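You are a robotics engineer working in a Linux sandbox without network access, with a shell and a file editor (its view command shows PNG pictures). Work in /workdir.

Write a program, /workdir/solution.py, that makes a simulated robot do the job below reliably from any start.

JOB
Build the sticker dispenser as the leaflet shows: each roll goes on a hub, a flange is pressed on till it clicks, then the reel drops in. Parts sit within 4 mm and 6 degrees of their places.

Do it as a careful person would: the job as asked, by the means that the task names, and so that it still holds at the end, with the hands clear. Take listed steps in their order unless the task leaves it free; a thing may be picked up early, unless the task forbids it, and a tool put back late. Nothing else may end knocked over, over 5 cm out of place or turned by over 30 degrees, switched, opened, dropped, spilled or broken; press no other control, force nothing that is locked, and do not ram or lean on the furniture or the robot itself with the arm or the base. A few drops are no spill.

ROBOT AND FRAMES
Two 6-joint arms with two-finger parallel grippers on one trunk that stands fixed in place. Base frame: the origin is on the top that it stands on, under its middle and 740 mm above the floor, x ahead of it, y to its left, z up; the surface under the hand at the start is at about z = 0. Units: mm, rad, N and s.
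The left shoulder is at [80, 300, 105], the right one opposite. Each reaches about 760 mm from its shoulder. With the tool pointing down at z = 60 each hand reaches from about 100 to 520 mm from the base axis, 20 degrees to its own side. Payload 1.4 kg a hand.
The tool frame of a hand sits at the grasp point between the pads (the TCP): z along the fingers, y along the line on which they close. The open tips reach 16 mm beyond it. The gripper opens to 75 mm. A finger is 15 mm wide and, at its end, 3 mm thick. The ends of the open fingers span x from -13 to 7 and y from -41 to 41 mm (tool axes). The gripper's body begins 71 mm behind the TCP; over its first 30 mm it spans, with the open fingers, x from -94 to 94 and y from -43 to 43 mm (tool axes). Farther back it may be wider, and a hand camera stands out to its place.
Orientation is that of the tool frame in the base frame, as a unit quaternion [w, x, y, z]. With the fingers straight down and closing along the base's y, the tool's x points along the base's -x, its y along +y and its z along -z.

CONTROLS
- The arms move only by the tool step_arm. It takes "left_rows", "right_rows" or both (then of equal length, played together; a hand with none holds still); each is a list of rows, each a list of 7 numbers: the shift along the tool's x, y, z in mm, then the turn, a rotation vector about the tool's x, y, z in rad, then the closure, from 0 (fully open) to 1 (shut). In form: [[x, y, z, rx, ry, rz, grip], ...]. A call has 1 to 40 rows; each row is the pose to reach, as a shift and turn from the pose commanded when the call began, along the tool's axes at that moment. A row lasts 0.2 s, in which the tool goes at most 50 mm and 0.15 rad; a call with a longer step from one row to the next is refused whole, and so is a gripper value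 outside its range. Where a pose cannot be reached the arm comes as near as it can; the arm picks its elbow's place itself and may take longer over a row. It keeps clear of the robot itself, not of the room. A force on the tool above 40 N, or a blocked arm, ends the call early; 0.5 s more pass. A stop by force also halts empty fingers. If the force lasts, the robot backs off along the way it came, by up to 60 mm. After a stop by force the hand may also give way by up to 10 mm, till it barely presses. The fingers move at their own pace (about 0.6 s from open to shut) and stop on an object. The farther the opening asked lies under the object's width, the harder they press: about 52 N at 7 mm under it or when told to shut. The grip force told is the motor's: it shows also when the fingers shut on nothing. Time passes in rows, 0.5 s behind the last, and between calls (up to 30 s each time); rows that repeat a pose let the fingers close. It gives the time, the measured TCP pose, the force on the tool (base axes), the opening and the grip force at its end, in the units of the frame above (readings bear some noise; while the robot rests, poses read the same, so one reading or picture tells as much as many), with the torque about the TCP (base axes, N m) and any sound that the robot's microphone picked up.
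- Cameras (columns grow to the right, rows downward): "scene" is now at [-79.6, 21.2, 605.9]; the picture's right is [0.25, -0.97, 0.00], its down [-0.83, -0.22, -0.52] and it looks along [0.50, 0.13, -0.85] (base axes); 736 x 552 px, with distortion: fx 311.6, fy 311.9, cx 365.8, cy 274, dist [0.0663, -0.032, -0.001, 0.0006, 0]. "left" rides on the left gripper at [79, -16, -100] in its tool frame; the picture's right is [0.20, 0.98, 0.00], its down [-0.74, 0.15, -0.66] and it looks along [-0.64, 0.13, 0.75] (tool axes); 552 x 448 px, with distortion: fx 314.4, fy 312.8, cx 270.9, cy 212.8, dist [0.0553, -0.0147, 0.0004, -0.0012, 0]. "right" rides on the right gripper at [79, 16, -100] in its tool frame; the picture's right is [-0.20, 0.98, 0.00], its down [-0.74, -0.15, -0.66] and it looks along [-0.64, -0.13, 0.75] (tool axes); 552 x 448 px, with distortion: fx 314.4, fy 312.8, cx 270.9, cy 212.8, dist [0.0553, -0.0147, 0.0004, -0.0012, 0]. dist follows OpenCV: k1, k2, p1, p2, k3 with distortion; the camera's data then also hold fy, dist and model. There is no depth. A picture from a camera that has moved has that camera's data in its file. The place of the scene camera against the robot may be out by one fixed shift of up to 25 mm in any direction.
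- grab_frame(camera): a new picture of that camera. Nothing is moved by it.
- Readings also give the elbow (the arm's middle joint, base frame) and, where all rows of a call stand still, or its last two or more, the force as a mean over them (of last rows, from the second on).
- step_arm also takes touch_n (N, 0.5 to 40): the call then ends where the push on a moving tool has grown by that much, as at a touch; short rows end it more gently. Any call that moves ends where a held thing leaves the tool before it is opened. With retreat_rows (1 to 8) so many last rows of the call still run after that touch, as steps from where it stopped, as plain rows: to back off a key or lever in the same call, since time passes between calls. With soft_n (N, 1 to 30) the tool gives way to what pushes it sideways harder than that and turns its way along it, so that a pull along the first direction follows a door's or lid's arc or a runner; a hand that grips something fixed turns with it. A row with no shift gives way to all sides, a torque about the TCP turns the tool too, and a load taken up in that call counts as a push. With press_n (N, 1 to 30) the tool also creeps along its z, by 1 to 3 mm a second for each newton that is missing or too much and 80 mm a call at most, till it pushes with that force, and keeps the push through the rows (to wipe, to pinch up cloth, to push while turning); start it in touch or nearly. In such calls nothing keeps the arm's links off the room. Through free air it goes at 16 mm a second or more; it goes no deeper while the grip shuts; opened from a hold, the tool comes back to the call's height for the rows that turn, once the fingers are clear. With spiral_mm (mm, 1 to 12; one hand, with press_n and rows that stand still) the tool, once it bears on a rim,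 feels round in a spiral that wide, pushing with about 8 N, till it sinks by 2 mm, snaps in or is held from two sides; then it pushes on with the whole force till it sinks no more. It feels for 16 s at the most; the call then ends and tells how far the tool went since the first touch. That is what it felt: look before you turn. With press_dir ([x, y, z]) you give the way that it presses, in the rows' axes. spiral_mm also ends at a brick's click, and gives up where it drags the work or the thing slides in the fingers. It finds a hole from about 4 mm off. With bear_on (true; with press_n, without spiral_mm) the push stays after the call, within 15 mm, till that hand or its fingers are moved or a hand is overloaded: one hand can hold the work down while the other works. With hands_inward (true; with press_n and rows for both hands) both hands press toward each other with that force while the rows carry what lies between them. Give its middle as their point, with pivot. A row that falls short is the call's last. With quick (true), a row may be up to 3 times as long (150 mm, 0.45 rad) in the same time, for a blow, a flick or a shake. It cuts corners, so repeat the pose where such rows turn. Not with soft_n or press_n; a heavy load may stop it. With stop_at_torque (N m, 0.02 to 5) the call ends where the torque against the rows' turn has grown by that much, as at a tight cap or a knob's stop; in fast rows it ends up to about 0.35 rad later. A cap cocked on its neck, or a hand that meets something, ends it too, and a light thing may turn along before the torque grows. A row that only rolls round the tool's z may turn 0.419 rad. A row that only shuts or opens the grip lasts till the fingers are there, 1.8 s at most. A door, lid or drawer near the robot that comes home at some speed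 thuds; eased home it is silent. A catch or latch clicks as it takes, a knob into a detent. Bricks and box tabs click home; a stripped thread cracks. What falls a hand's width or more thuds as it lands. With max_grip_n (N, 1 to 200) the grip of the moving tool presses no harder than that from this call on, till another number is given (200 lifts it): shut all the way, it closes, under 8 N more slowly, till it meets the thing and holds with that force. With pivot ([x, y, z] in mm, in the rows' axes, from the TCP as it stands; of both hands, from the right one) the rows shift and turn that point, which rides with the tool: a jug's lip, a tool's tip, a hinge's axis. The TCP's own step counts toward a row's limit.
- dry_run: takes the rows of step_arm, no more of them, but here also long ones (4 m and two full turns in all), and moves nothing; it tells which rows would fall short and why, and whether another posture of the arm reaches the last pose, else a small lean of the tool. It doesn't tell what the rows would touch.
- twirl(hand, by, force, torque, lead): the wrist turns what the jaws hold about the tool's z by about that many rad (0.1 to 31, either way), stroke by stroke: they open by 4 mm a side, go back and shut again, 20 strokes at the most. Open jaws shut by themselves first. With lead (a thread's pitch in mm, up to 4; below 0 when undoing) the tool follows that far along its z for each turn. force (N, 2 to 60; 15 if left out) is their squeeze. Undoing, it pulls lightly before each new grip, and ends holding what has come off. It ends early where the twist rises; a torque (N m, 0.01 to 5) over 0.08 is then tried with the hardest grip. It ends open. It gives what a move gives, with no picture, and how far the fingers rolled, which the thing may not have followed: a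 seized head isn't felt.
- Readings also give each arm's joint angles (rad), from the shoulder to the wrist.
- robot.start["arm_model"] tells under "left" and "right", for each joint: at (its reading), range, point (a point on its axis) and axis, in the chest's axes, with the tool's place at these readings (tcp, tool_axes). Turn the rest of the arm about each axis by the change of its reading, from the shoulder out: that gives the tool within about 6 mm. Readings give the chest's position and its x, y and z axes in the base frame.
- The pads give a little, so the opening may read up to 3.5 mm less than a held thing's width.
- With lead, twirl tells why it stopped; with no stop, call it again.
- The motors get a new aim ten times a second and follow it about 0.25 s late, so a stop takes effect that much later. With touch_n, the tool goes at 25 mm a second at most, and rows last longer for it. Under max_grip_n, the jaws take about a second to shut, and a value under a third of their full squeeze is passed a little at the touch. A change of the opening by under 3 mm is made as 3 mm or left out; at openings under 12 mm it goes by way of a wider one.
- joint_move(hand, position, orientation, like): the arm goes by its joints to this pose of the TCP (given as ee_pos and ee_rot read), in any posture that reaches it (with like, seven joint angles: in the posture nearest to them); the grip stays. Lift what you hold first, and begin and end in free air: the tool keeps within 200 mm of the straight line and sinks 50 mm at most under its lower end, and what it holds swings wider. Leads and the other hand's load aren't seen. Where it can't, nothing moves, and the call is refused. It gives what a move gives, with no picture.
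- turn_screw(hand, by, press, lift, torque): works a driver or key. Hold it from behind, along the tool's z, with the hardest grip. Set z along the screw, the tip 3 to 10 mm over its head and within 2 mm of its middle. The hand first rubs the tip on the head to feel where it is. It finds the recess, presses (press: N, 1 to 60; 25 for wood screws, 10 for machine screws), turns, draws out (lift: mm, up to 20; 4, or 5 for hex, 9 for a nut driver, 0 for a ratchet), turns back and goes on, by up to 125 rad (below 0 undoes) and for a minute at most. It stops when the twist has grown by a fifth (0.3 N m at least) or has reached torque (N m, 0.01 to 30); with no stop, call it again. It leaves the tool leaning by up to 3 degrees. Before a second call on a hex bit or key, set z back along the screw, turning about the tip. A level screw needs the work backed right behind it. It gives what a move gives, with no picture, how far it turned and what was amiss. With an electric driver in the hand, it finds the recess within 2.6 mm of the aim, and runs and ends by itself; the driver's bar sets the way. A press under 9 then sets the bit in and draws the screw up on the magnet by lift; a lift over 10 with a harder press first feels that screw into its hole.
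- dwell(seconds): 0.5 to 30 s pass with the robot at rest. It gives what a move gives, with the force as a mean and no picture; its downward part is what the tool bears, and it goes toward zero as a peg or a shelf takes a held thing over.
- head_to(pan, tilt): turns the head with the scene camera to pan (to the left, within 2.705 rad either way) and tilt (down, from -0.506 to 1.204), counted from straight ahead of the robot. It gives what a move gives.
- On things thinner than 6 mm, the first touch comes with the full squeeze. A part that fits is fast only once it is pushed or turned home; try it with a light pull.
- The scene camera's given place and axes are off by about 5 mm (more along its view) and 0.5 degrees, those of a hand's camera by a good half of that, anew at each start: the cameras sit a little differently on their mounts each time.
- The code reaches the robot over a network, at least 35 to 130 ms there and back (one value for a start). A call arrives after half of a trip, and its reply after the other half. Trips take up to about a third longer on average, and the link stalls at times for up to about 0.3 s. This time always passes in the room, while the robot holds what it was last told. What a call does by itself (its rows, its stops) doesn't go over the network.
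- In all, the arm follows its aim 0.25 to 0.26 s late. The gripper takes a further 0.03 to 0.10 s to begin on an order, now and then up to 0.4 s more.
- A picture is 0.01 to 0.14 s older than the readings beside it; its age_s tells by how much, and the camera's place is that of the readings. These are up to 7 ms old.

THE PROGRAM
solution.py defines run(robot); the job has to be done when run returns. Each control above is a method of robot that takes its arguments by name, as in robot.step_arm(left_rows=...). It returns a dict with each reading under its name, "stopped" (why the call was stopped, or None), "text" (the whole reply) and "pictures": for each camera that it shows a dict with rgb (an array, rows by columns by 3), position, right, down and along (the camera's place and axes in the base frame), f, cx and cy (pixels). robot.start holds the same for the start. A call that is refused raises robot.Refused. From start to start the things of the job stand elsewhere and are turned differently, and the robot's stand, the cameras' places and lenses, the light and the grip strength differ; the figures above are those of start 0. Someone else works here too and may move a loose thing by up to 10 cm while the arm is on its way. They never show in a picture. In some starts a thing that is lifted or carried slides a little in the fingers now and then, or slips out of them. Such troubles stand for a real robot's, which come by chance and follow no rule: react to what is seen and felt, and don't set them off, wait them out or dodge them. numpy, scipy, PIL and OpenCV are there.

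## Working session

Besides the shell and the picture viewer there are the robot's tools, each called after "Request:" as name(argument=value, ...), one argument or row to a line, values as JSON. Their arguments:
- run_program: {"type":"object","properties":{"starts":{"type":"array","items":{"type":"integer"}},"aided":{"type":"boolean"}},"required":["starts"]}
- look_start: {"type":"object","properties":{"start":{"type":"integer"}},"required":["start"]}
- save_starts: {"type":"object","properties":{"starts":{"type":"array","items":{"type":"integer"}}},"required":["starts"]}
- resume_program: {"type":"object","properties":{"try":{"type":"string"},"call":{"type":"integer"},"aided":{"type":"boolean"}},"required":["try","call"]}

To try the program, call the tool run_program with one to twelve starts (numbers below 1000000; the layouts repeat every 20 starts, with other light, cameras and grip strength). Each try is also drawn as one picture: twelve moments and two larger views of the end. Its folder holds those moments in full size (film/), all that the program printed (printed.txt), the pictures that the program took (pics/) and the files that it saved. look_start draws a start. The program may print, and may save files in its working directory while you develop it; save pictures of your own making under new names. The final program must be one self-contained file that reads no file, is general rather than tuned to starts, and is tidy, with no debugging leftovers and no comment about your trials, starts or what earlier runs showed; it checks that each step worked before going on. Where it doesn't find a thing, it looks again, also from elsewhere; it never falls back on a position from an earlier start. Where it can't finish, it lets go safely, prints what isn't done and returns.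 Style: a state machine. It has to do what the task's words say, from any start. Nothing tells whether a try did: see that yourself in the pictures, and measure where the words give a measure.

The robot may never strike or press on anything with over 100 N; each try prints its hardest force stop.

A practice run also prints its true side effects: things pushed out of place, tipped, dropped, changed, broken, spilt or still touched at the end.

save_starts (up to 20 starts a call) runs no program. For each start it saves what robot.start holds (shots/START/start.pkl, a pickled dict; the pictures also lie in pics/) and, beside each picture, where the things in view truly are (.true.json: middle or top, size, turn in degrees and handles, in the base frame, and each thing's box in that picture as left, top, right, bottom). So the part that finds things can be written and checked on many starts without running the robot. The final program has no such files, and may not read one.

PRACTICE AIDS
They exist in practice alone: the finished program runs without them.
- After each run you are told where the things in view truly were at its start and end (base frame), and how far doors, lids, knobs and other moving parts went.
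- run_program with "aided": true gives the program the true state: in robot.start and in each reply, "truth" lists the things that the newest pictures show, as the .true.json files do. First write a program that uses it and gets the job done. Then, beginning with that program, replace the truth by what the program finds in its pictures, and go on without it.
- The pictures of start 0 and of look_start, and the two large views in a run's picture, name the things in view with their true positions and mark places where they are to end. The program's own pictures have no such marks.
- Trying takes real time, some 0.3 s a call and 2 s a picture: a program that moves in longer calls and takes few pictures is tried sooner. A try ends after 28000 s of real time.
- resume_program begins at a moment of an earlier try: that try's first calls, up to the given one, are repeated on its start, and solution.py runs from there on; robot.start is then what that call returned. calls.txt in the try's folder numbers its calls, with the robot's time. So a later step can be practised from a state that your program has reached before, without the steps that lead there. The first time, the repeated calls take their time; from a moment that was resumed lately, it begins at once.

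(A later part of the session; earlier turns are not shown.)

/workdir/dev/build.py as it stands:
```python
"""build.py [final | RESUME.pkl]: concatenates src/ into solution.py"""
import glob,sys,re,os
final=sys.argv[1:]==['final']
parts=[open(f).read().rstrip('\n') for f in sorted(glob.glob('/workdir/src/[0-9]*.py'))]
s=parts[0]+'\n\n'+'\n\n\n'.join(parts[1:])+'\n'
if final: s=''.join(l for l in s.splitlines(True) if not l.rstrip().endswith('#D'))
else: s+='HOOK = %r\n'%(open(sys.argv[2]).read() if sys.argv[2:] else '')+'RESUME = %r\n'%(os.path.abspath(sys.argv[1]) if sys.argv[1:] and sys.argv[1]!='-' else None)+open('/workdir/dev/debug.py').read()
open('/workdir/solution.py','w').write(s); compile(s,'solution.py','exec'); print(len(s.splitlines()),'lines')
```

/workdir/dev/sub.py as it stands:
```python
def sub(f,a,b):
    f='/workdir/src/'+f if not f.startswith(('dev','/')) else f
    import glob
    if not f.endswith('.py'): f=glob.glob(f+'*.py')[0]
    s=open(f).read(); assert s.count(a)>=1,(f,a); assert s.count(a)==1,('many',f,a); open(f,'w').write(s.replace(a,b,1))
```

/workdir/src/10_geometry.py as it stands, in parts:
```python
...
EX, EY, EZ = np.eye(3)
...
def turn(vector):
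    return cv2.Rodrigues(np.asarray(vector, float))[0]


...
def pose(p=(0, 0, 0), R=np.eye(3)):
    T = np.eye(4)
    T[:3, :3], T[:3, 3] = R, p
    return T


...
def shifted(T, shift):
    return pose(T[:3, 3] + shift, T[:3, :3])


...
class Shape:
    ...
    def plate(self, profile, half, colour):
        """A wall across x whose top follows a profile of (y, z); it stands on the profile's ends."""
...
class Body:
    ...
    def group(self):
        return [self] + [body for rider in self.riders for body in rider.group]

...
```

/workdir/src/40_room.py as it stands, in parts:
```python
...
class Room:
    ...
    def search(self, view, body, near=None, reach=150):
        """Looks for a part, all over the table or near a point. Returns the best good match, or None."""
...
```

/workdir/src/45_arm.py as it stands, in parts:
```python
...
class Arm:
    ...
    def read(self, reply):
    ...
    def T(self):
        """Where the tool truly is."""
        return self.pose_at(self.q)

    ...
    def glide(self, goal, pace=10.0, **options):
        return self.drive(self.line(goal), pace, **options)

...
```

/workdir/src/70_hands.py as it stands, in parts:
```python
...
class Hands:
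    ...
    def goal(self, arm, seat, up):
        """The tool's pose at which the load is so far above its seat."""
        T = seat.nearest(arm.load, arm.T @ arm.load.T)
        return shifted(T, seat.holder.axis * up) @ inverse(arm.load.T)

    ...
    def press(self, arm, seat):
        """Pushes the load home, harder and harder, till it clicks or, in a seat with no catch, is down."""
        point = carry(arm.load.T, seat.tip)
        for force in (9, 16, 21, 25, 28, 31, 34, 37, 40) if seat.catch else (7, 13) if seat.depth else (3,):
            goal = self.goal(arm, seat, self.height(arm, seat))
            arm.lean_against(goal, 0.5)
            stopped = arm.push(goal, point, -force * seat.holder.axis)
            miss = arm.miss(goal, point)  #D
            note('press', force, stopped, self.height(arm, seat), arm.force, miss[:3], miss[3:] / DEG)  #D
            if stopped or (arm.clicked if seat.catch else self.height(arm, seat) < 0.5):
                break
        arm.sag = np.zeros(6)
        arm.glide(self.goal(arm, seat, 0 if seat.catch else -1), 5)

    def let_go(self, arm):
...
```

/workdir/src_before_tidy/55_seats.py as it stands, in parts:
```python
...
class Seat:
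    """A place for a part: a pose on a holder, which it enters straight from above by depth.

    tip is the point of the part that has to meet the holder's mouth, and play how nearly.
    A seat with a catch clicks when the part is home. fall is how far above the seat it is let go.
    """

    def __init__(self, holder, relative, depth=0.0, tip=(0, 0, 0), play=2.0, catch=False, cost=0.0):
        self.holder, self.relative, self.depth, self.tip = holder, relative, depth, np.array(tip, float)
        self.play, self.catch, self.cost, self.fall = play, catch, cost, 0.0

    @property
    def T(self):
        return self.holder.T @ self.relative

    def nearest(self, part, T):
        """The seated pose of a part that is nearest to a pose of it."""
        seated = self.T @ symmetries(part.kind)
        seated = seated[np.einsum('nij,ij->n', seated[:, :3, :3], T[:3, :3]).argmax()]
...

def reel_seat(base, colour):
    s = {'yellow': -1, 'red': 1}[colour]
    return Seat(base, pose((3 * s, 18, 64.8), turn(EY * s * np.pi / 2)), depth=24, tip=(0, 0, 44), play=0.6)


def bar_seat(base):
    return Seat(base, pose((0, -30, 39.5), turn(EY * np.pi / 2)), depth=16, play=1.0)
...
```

View /workdir/pics/a.png

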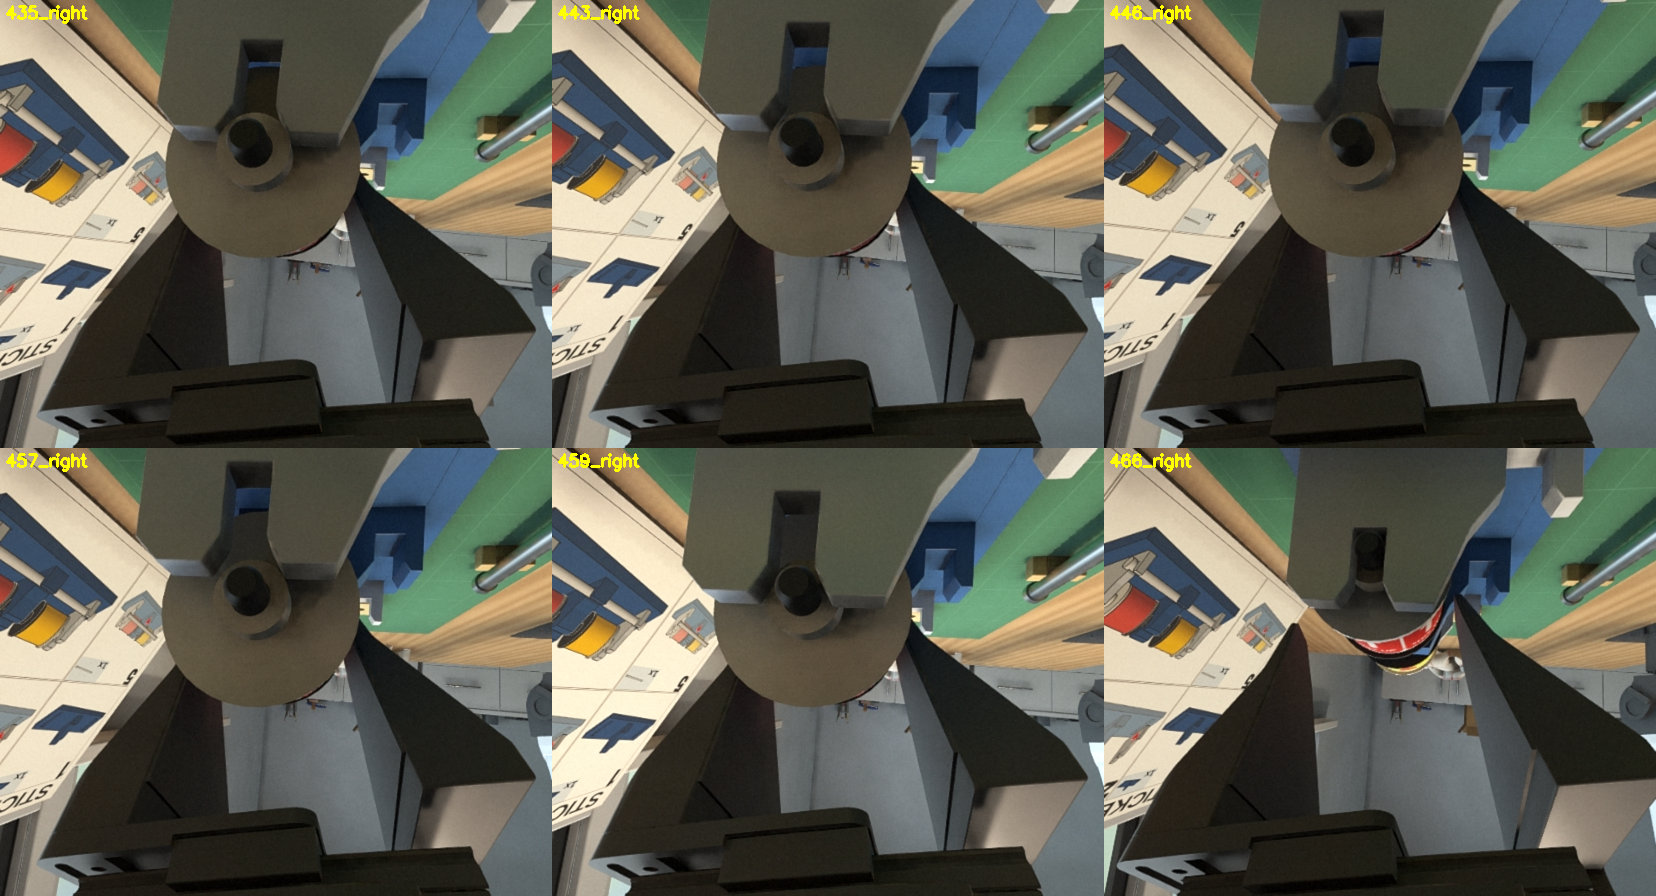

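```bash
cd /workdir; python3 - <<'E'
import glob,re,numpy as np
rows=[];ch=[]
for f in sorted(glob.glob('runs/0[3-5]*/notes.txt')):
    last={}
    for l in open(f):
        m=re.search(r'left (hub|cheek) (\w+) (\w+) (.*)true \[(.*?)\] err \[(.*?)\]',l)
        if m:
            t=np.array(m.group(5).split(),float); e=np.array(m.group(6).split(),float)
            if m.group(1)=='hub' and abs(t[1]-18)<3 and abs(t[2]-65)<3: last['hub',t[0]>0]=(abs(t[0]),e[0]*np.sign(t[0]),f[5:22])
            if m.group(1)=='cheek' and abs(abs(t[0])-87)<4 and abs(t[1])<4: last['cheek',t[0]>0]=(abs(t[0]),e[0]*np.sign(t[0]),f[5:22])
    for k,v in last.items(): (rows if k[0]=='hub' else ch).append(v)
for name,r in (('hub',rows),('cheek',ch)):
    a=np.array([x[:2] for x in r]); print(name,len(a),'true',np.percentile(a[:,0],[0,5,25,50,75,95,100]).round(1),'err',np.percentile(a[:,1],[0,5,25,50,75,95,100]).round(1))
    print([x for x in sorted(r)[-6:]])
E
grep -h "entered" runs/05[2-8]*/notes.txt | awk '$7==24' | awk '{print $4}' | sort -n | uniq -c; grep -n "left hub\|entered.* of 24\|seated" runs/058_start640006/notes.txt | cut -c1-170
```

```text
hub 116 true [45.9 46.  47.  47.  47.3 48.  48.6] err [-1.1 -0.7 -0.4 -0.1  0.2  0.5  0.7]
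[(np.float64(48.0), np.float64(0.4), '039_start65/notes'), (np.float64(48.0), np.float64(0.4), '039_start71/notes'), (np.float64(48.0), np.float64(0.5), '039_start68/notes'), (np.float64(48.0), np.float64(0.6), '032_start52/notes'), (np.float64(48.0), np.float64(0.6), '039_start64/notes'), (np.float64(48.6), np.float64(0.7), '039_start67/notes')]
cheek 115 true [86.3 86.7 87.  87.  87.  87.3 87.4] err [-0.9 -0.5 -0.4 -0.2  0.1  0.5  1.2]
[(np.float64(87.3), np.float64(-0.0), '052_start300003/n'), (np.float64(87.4), np.float64(-0.3), '039_start67/notes'), (np.float64(87.4), np.float64(-0.1), '039_start67/notes'), (np.float64(87.4), np.float64(-0.0), '049_start300007/n'), (np.float64(87.4), np.float64(0.6), '034_start47/notes'), (np.float64(87.4), np.float64(0.6), '049_start300007/n')]
     35 0
      3 1
      2 2
      1 3
      1 4
      1 5
      1 6
39:[37 74s] seated 0.75 [ 1.5 -0.7  3.1]
95:[84 137s] seated 0.55 [-5.5 -2.6 -0.7]
127:[110 171s] seated 0.26 [0.  0.3 2.5]
133:[115 177s] left hub True True true [-185.   -40.    45.5] err [-0.  -0.  -0.9]
165:[145 223s] seated 3.55 [0.4 0.7 1.1]
199:[173 273s] seated 0.85 [ 0.  -0.3  2.6]
233:[205 317s] entered 0 16.76 of 24 [-6.6 -0.7 -2.4] spot [-0.   0.4  0. ] off [-0.2  0.7  0. ]
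234:[206 319s] seated -0.93 [2.2 0.1 4.2]
242:[213 328s] left hub True True [0.5 0.4] true [-48.   18.   64.5] err [-0.5  0.  -0.2]
284:[244 371s] seated 0.09 [0.6 1.7 1.2]
290:[249 378s] left hub True True true [184.  -40.   45.5] err [-0.1 -0.5 -0.4]
314:[269 412s] seated -1.66 [-0.4 -1.5  1.6]
343:[296 457s] seated 1.24 [1.5 1.2 4.8]
375:[326 505s] entered 0 17.14 of 24 [-3.6 -1.8 -1.4] spot [-0.1 -0.4  0. ] off [-0.5 -0.1  0. ]
376:[327 508s] seated -1.82 [-1.7 -1.1  0.2]
384:[334 518s] left hub True False [0.6 0.2] true [46.  18.  64.5] err [-0.6  0.3 -0.6]
406:[355 546s] seated 0.67 [1.8 1.8 3.5]
419:[363 559s] left hub True False [0.7 0.1] true [-48.   18.   64.5] err [-0.3 -0.  -0.1]
420:[363 559s] left hub True True [0.3 0.4] true [47.  18.  64.5] err [ 0.  -0.3 -0.1]
```

```bash
cd /workdir; python3 - <<'E'
exec(open('/workdir/dev/sub.py').read())
sub('55','''    A seat with a catch clicks when the part is home. fall is how far above the seat it is let go.
    """

    def __init__(self, holder, relative, depth=0.0, tip=(0, 0, 0), play=2.0, catch=False, cost=0.0):
        self.holder, self.relative, self.depth, self.tip = holder, relative, depth, np.array(tip, float)
        self.play, self.catch, self.cost, self.fall = play, catch, cost, 0.0
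''','''    A seat with a catch clicks when the part is home. fall is how far above the seat it is let go,
    and slide how far the hand moves along the part's axis before that.
    """

    def __init__(self, holder, relative, depth=0.0, tip=(0, 0, 0), play=2.0, catch=False, slide=0.0, cost=0.0):
        self.holder, self.relative, self.depth, self.tip = holder, relative, depth, np.array(tip, float)
        self.play, self.catch, self.slide, self.cost, self.fall = play, catch, slide, cost, 0.0
''')
sub('55','''def reel_seat(base, colour):
    s = {'yellow': -1, 'red': 1}[colour]
    return Seat(base, pose((3 * s, 18, 64.8), turn(EY * s * np.pi / 2)), depth=24, tip=(0, 0, 44), play=0.6)
''','''def reel_seat(base, colour):
    """A reel that is lifted by its roll hangs by the flange, so the roll is slid back onto the hub's plate."""
    s = {'yellow': -1, 'red': 1}[colour]
    relative = pose((3 * s, 18, 64.8), turn(EY * s * np.pi / 2))
    return Seat(base, relative, depth=24, tip=(0, 0, 44), play=0.6, slide=-1.5)
''')
sub('70','''        arm.glide(self.goal(arm, seat, 0 if seat.catch else -1), 5)
''','''        arm.glide(shifted(self.goal(arm, seat, 0 if seat.catch else -1), seat.slide * seat.T[:3, 2]), 5)
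''')
E
grep -n "Seat(" src/*.py | cut -c1-150; grep -n "def grasps_for" -A42 src/50_planner.py; python3 dev/build.py
```

```text
src/55_seats.py:42:    return [Seat(base, pose((s * SLOT, 0, SLOT_FLOOR)), depth=PLATE - SLOT_FLOOR, play=0.5) for s in (-1, 1)]
src/55_seats.py:46:    return [Seat(board, pose((*xy, BLOCK_TOP - 10)), depth=10, play=0.5) for xy in BLOCKS]
src/55_seats.py:50:    return Seat(hub, pose((0, 0, ROLL_SEAT)), depth=HUB_LENGTH - ROLL_SEAT, play=1.2)
src/55_seats.py:54:    return Seat(hub, pose((0, 0, FLANGE_SEAT)), depth=HUB_LENGTH - FLANGE_SEAT, play=0.4, catch=True)
src/55_seats.py:61:    return Seat(base, relative, depth=24, tip=(0, 0, 44), play=0.6, slide=-1.5)
src/55_seats.py:65:    return Seat(base, pose((0, -30, 39.5), turn(EY * np.pi / 2)), depth=16, play=1.0)
src/55_seats.py:95:            seats.append(Seat(room.board, inverse(room.board.T) @ T, cost=cost + 0.1 * up))
51:def grasps_for(part):
52-    return GRASPS[stage_of(part)]
53-
54-
55-@lru_cache(maxsize=None)
56-def symmetries(kind):
57-    """The poses in which a part looks as it does in its own frame."""
58-    if kind == 'cheek':
59-        return np.eye(4)[None]
60-    spins = [yawed((0, 0, 0), a) for a in np.arange(24) * 15 * DEG]
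61-    flip = pose(2 * SHAPES[kind].middle, turn(EX * np.pi))
62-    return np.array(spins + [T @ flip for T in spins if kind in ('yellow', 'red', 'bar')])
63-
64-
65-# ---------------------------------------------------------------- planning
66-
67-def surface(bodies):
68-    """Points all over some bodies."""
69-    return np.vstack([carry(body.T, body.shape.edges(eye)[0][k::9])
70-                      for body in members(bodies) for k, eye in ((0, 999 * EX), (4, 999 * EY))])
71-
72-
73-def spread_over(poses, points):
74-    return (points @ poses[:, :3, :3].transpose(0, 2, 1) + poses[:, None, :3, 3]).reshape(-1, 3)
75-
76-
77-def clearance(obstacles, poses, points, radii, far=20.0):
78-    """How near some balls on the tool come to the obstacles or the table, at each of the tool's poses."""
79-    points, radii = spread_over(poses, points), np.tile(radii, len(poses))
80-    room = np.minimum(distance(obstacles, points, far + radii), points[:, 2]) - radii
81-    return room.reshape(len(poses), -1).min(1)
82-
83-
84-def awkwardness(q):
85-    """The cost of working at these joint angles; endless where they leave no room to correct."""
86-    room, cramped = slack(q), 30 - elbow_room(q)
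87-    cost = 12 * np.maximum(0.25 - room, 0) + 0.15 * q[..., 5] ** 2 + 0.3 * (q[..., 4] - np.pi / 2) ** 2
88-    cost += 2.5 * np.maximum(1.2 - q[..., 2], 0)
89-    return np.where((room > 0.05) & (cramped < 22), cost + 0.2 * np.maximum(cramped, 0), np.inf)
90-
91-
92-class Stance:
93-    """A tool pose T at which a part is taken or left. The empty hand comes and goes along its fingers."""
2842 lines
```

Request:
run_program(
  starts=[640005,640012],
  aided=true,
)

```text
start 640005: the program ran to its end; ended at 538 s after 351 calls; force stops 0; side effects: none; picture: runs/059_start640005/film.png
truly, at the start (base frame, mm): dispenser base middle [375.0, 30.0, 52.0], turned -90.0 degrees; side cheek middle [440.0, 230.0, 49.0], turned 180.0 degrees; reel hub middle [335.0, 215.0, 55.0], turned 90.0 degrees; yellow sticker roll middle [507.0, -239.0, 27.0], turned 153.0 degrees; side cheek middle [440.0, -170.0, 49.0], turned 180.0 degrees; reel hub middle [412.0, -141.0, 44.0], turned -82.0 degrees; red sticker roll middle [261.0, 186.0, 30.0], turned -98.0 degrees; peel bar middle [254.0, 30.0, 23.0], turned -90.0 degrees; reel flange middle [263.0, 367.0, 15.0], turned -34.0 degrees; reel flange middle [246.0, -201.0, 15.0], turned -119.0 degrees; yellow t-shirt middle [329.0, -528.0, 32.0], its own corners (two of the hem, then the upper outer ends) [[325.0, -449.0, 1.0], [333.0, -521.0, 1.0], [231.0, -577.0, 1.0], [406.0, -473.0, 1.0]], the middle of its top edge [307.0, -612.0, 5.0], 20% lying open; green work board middle [355.0, 30.0, 12.0], turned -90.0 degrees; sticker dispenser leaflet middle [618.0, 45.0, 133.0], turned -92.0 degrees; duster middle [282.0, 595.0, 20.0], its own corners [[341.0, 618.0, 1.0], [401.0, 563.0, 24.0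], [206.0, 548.0, 1.0], [282.0, 695.0, 1.0]], 23% lying open
truly, at the end (base frame, mm): dispenser base middle [375.0, 30.0, 52.0], turned -90.0 degrees; side cheek middle [375.0, 117.0, 55.0], turned -90.0 degrees; reel hub middle [393.0, 76.0, 74.0], turned 0.0 degrees; yellow sticker roll middle [393.0, 75.0, 73.0], turned 0.0 degrees; side cheek middle [375.0, -57.0, 55.0], turned -90.0 degrees; reel hub middle [394.0, -16.0, 74.0], turned -180.0 degrees; red sticker roll middle [394.0, -16.0, 73.0], turned 0.0 degrees; peel bar middle [345.0, 30.0, 49.0], turned -90.0 degrees; reel flange middle [393.0, 104.0, 74.0], turned -180.0 degrees; reel flange middle [394.0, -44.0, 74.0], turned 0.0 degrees; duster middle [282.0, 595.0, 20.0], its own corners [[341.0, 618.0, 1.0], [401.0, 563.0, 24.0], [206.0, 548.0, 1.0], [282.0, 695.0, 1.0]], 23% lying open; yellow t-shirt middle [329.0, -528.0, 32.0], its own corners (two of the hem, then the upper outer ends) [[325.0, -449.0, 1.0], [333.0, -521.0, 1.0], [231.0, -577.0, 1.0], [406.0, -473.0, 1.0]], the middle of its top edge [307.0, -612.0, 5.0], 20% lying open
The dispenser is built.
calls 351 t 537.5 real 725/819

start 640012: the program ran to its end; ended at 560 s after 351 calls; force stops 0; side effects: none; picture: runs/059_start640012/film.png
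truly, at the start (base frame, mm): dispenser base middle [311.0, 101.0, 52.0], turned 87.0 degrees; side cheek middle [390.0, 280.0, 49.0], turned 180.0 degrees; reel hub middle [326.0, 290.0, 53.0], turned -80.0 degrees; yellow sticker roll middle [301.0, -217.0, 30.0], turned 54.0 degrees; side cheek middle [390.0, -120.0, 49.0], turned 180.0 degrees; reel hub middle [188.0, -109.0, 27.0], turned -21.0 degrees; red sticker roll middle [296.0, 430.0, 28.0], turned 67.0 degrees; peel bar middle [204.0, 80.0, 23.0], turned -90.0 degrees; reel flange middle [195.0, 363.0, 15.0], turned 173.0 degrees; reel flange middle [166.0, -241.0, 15.0], turned 74.0 degrees; yellow t-shirt middle [279.0, -478.0, 32.0], its own corners (two of the hem, then the upper outer ends) [[275.0, -399.0, 1.0], [283.0, -471.0, 1.0], [181.0, -527.0, 1.0], [356.0, -423.0, 1.0]], the middle of its top edge [257.0, -562.0, 5.0], 20% lying open; green work board middle [305.0, 80.0, 12.0], turned -90.0 degrees; sticker dispenser leaflet middle [566.0, 83.0, 133.0], turned -88.0 degrees; duster middle [232.0, 645.0, 20.0], its own corners [[291.0, 668.0, 1.0], [351.0, 613.0, 24.0], [156.0, 598.0, 1.0], [232.0, 745.0, 1.0]], 23% lying open
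truly, at the end (base frame, mm): dispenser base middle [311.0, 101.0, 52.0], turned 87.0 degrees; side cheek middle [315.0, 188.0, 55.0], turned 88.0 degrees; reel hub middle [295.0, 148.0, 74.0], turned -2.0 degrees; yellow sticker roll middle [290.0, 55.0, 73.0], turned 177.0 degrees; side cheek middle [307.0, 14.0, 55.0], turned 87.0 degrees; reel hub middle [291.0, 55.0, 74.0], turned 177.0 degrees; red sticker roll middle [295.0, 149.0, 73.0], turned 178.0 degrees; peel bar middle [341.0, 100.0, 49.0], turned -93.0 degrees; reel flange middle [296.0, 176.0, 74.0], turned -2.0 degrees; reel flange middle [289.0, 27.0, 74.0], turned 177.0 degrees; duster middle [232.0, 645.0, 20.0], its own corners [[291.0, 668.0, 1.0], [351.0, 613.0, 24.0], [156.0, 598.0, 1.0], [232.0, 745.0, 1.0]], 23% lying open; yellow t-shirt middle [279.0, -478.0, 32.0], its own corners (two of the hem, then the upper outer ends) [[275.0, -399.0, 1.0], [283.0, -471.0, 1.0], [181.0, -527.0, 1.0], [356.0, -423.0, 1.0]], the middle of its top edge [257.0, -562.0, 5.0], 20% lying open
The dispenser is built.
calls 351 t 559.5 real 724/816
```

```bash
cd /workdir; python3 - <<'E'
exec(open('/workdir/dev/sub.py').read())
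sub('55','''"""A reel that is lifted by its roll hangs by the flange, so the roll is slid back onto the hub's plate."""''','''"""The cheeks have play in their slots and the middle wall has none, so a reel is slid towards that."""''')
E
python3 dev/build.py final; cp solution.py final_v3.py; diff final_v2.py final_v3.py | grep -c '^[<>]'
```

```text
2679 lines
13
```

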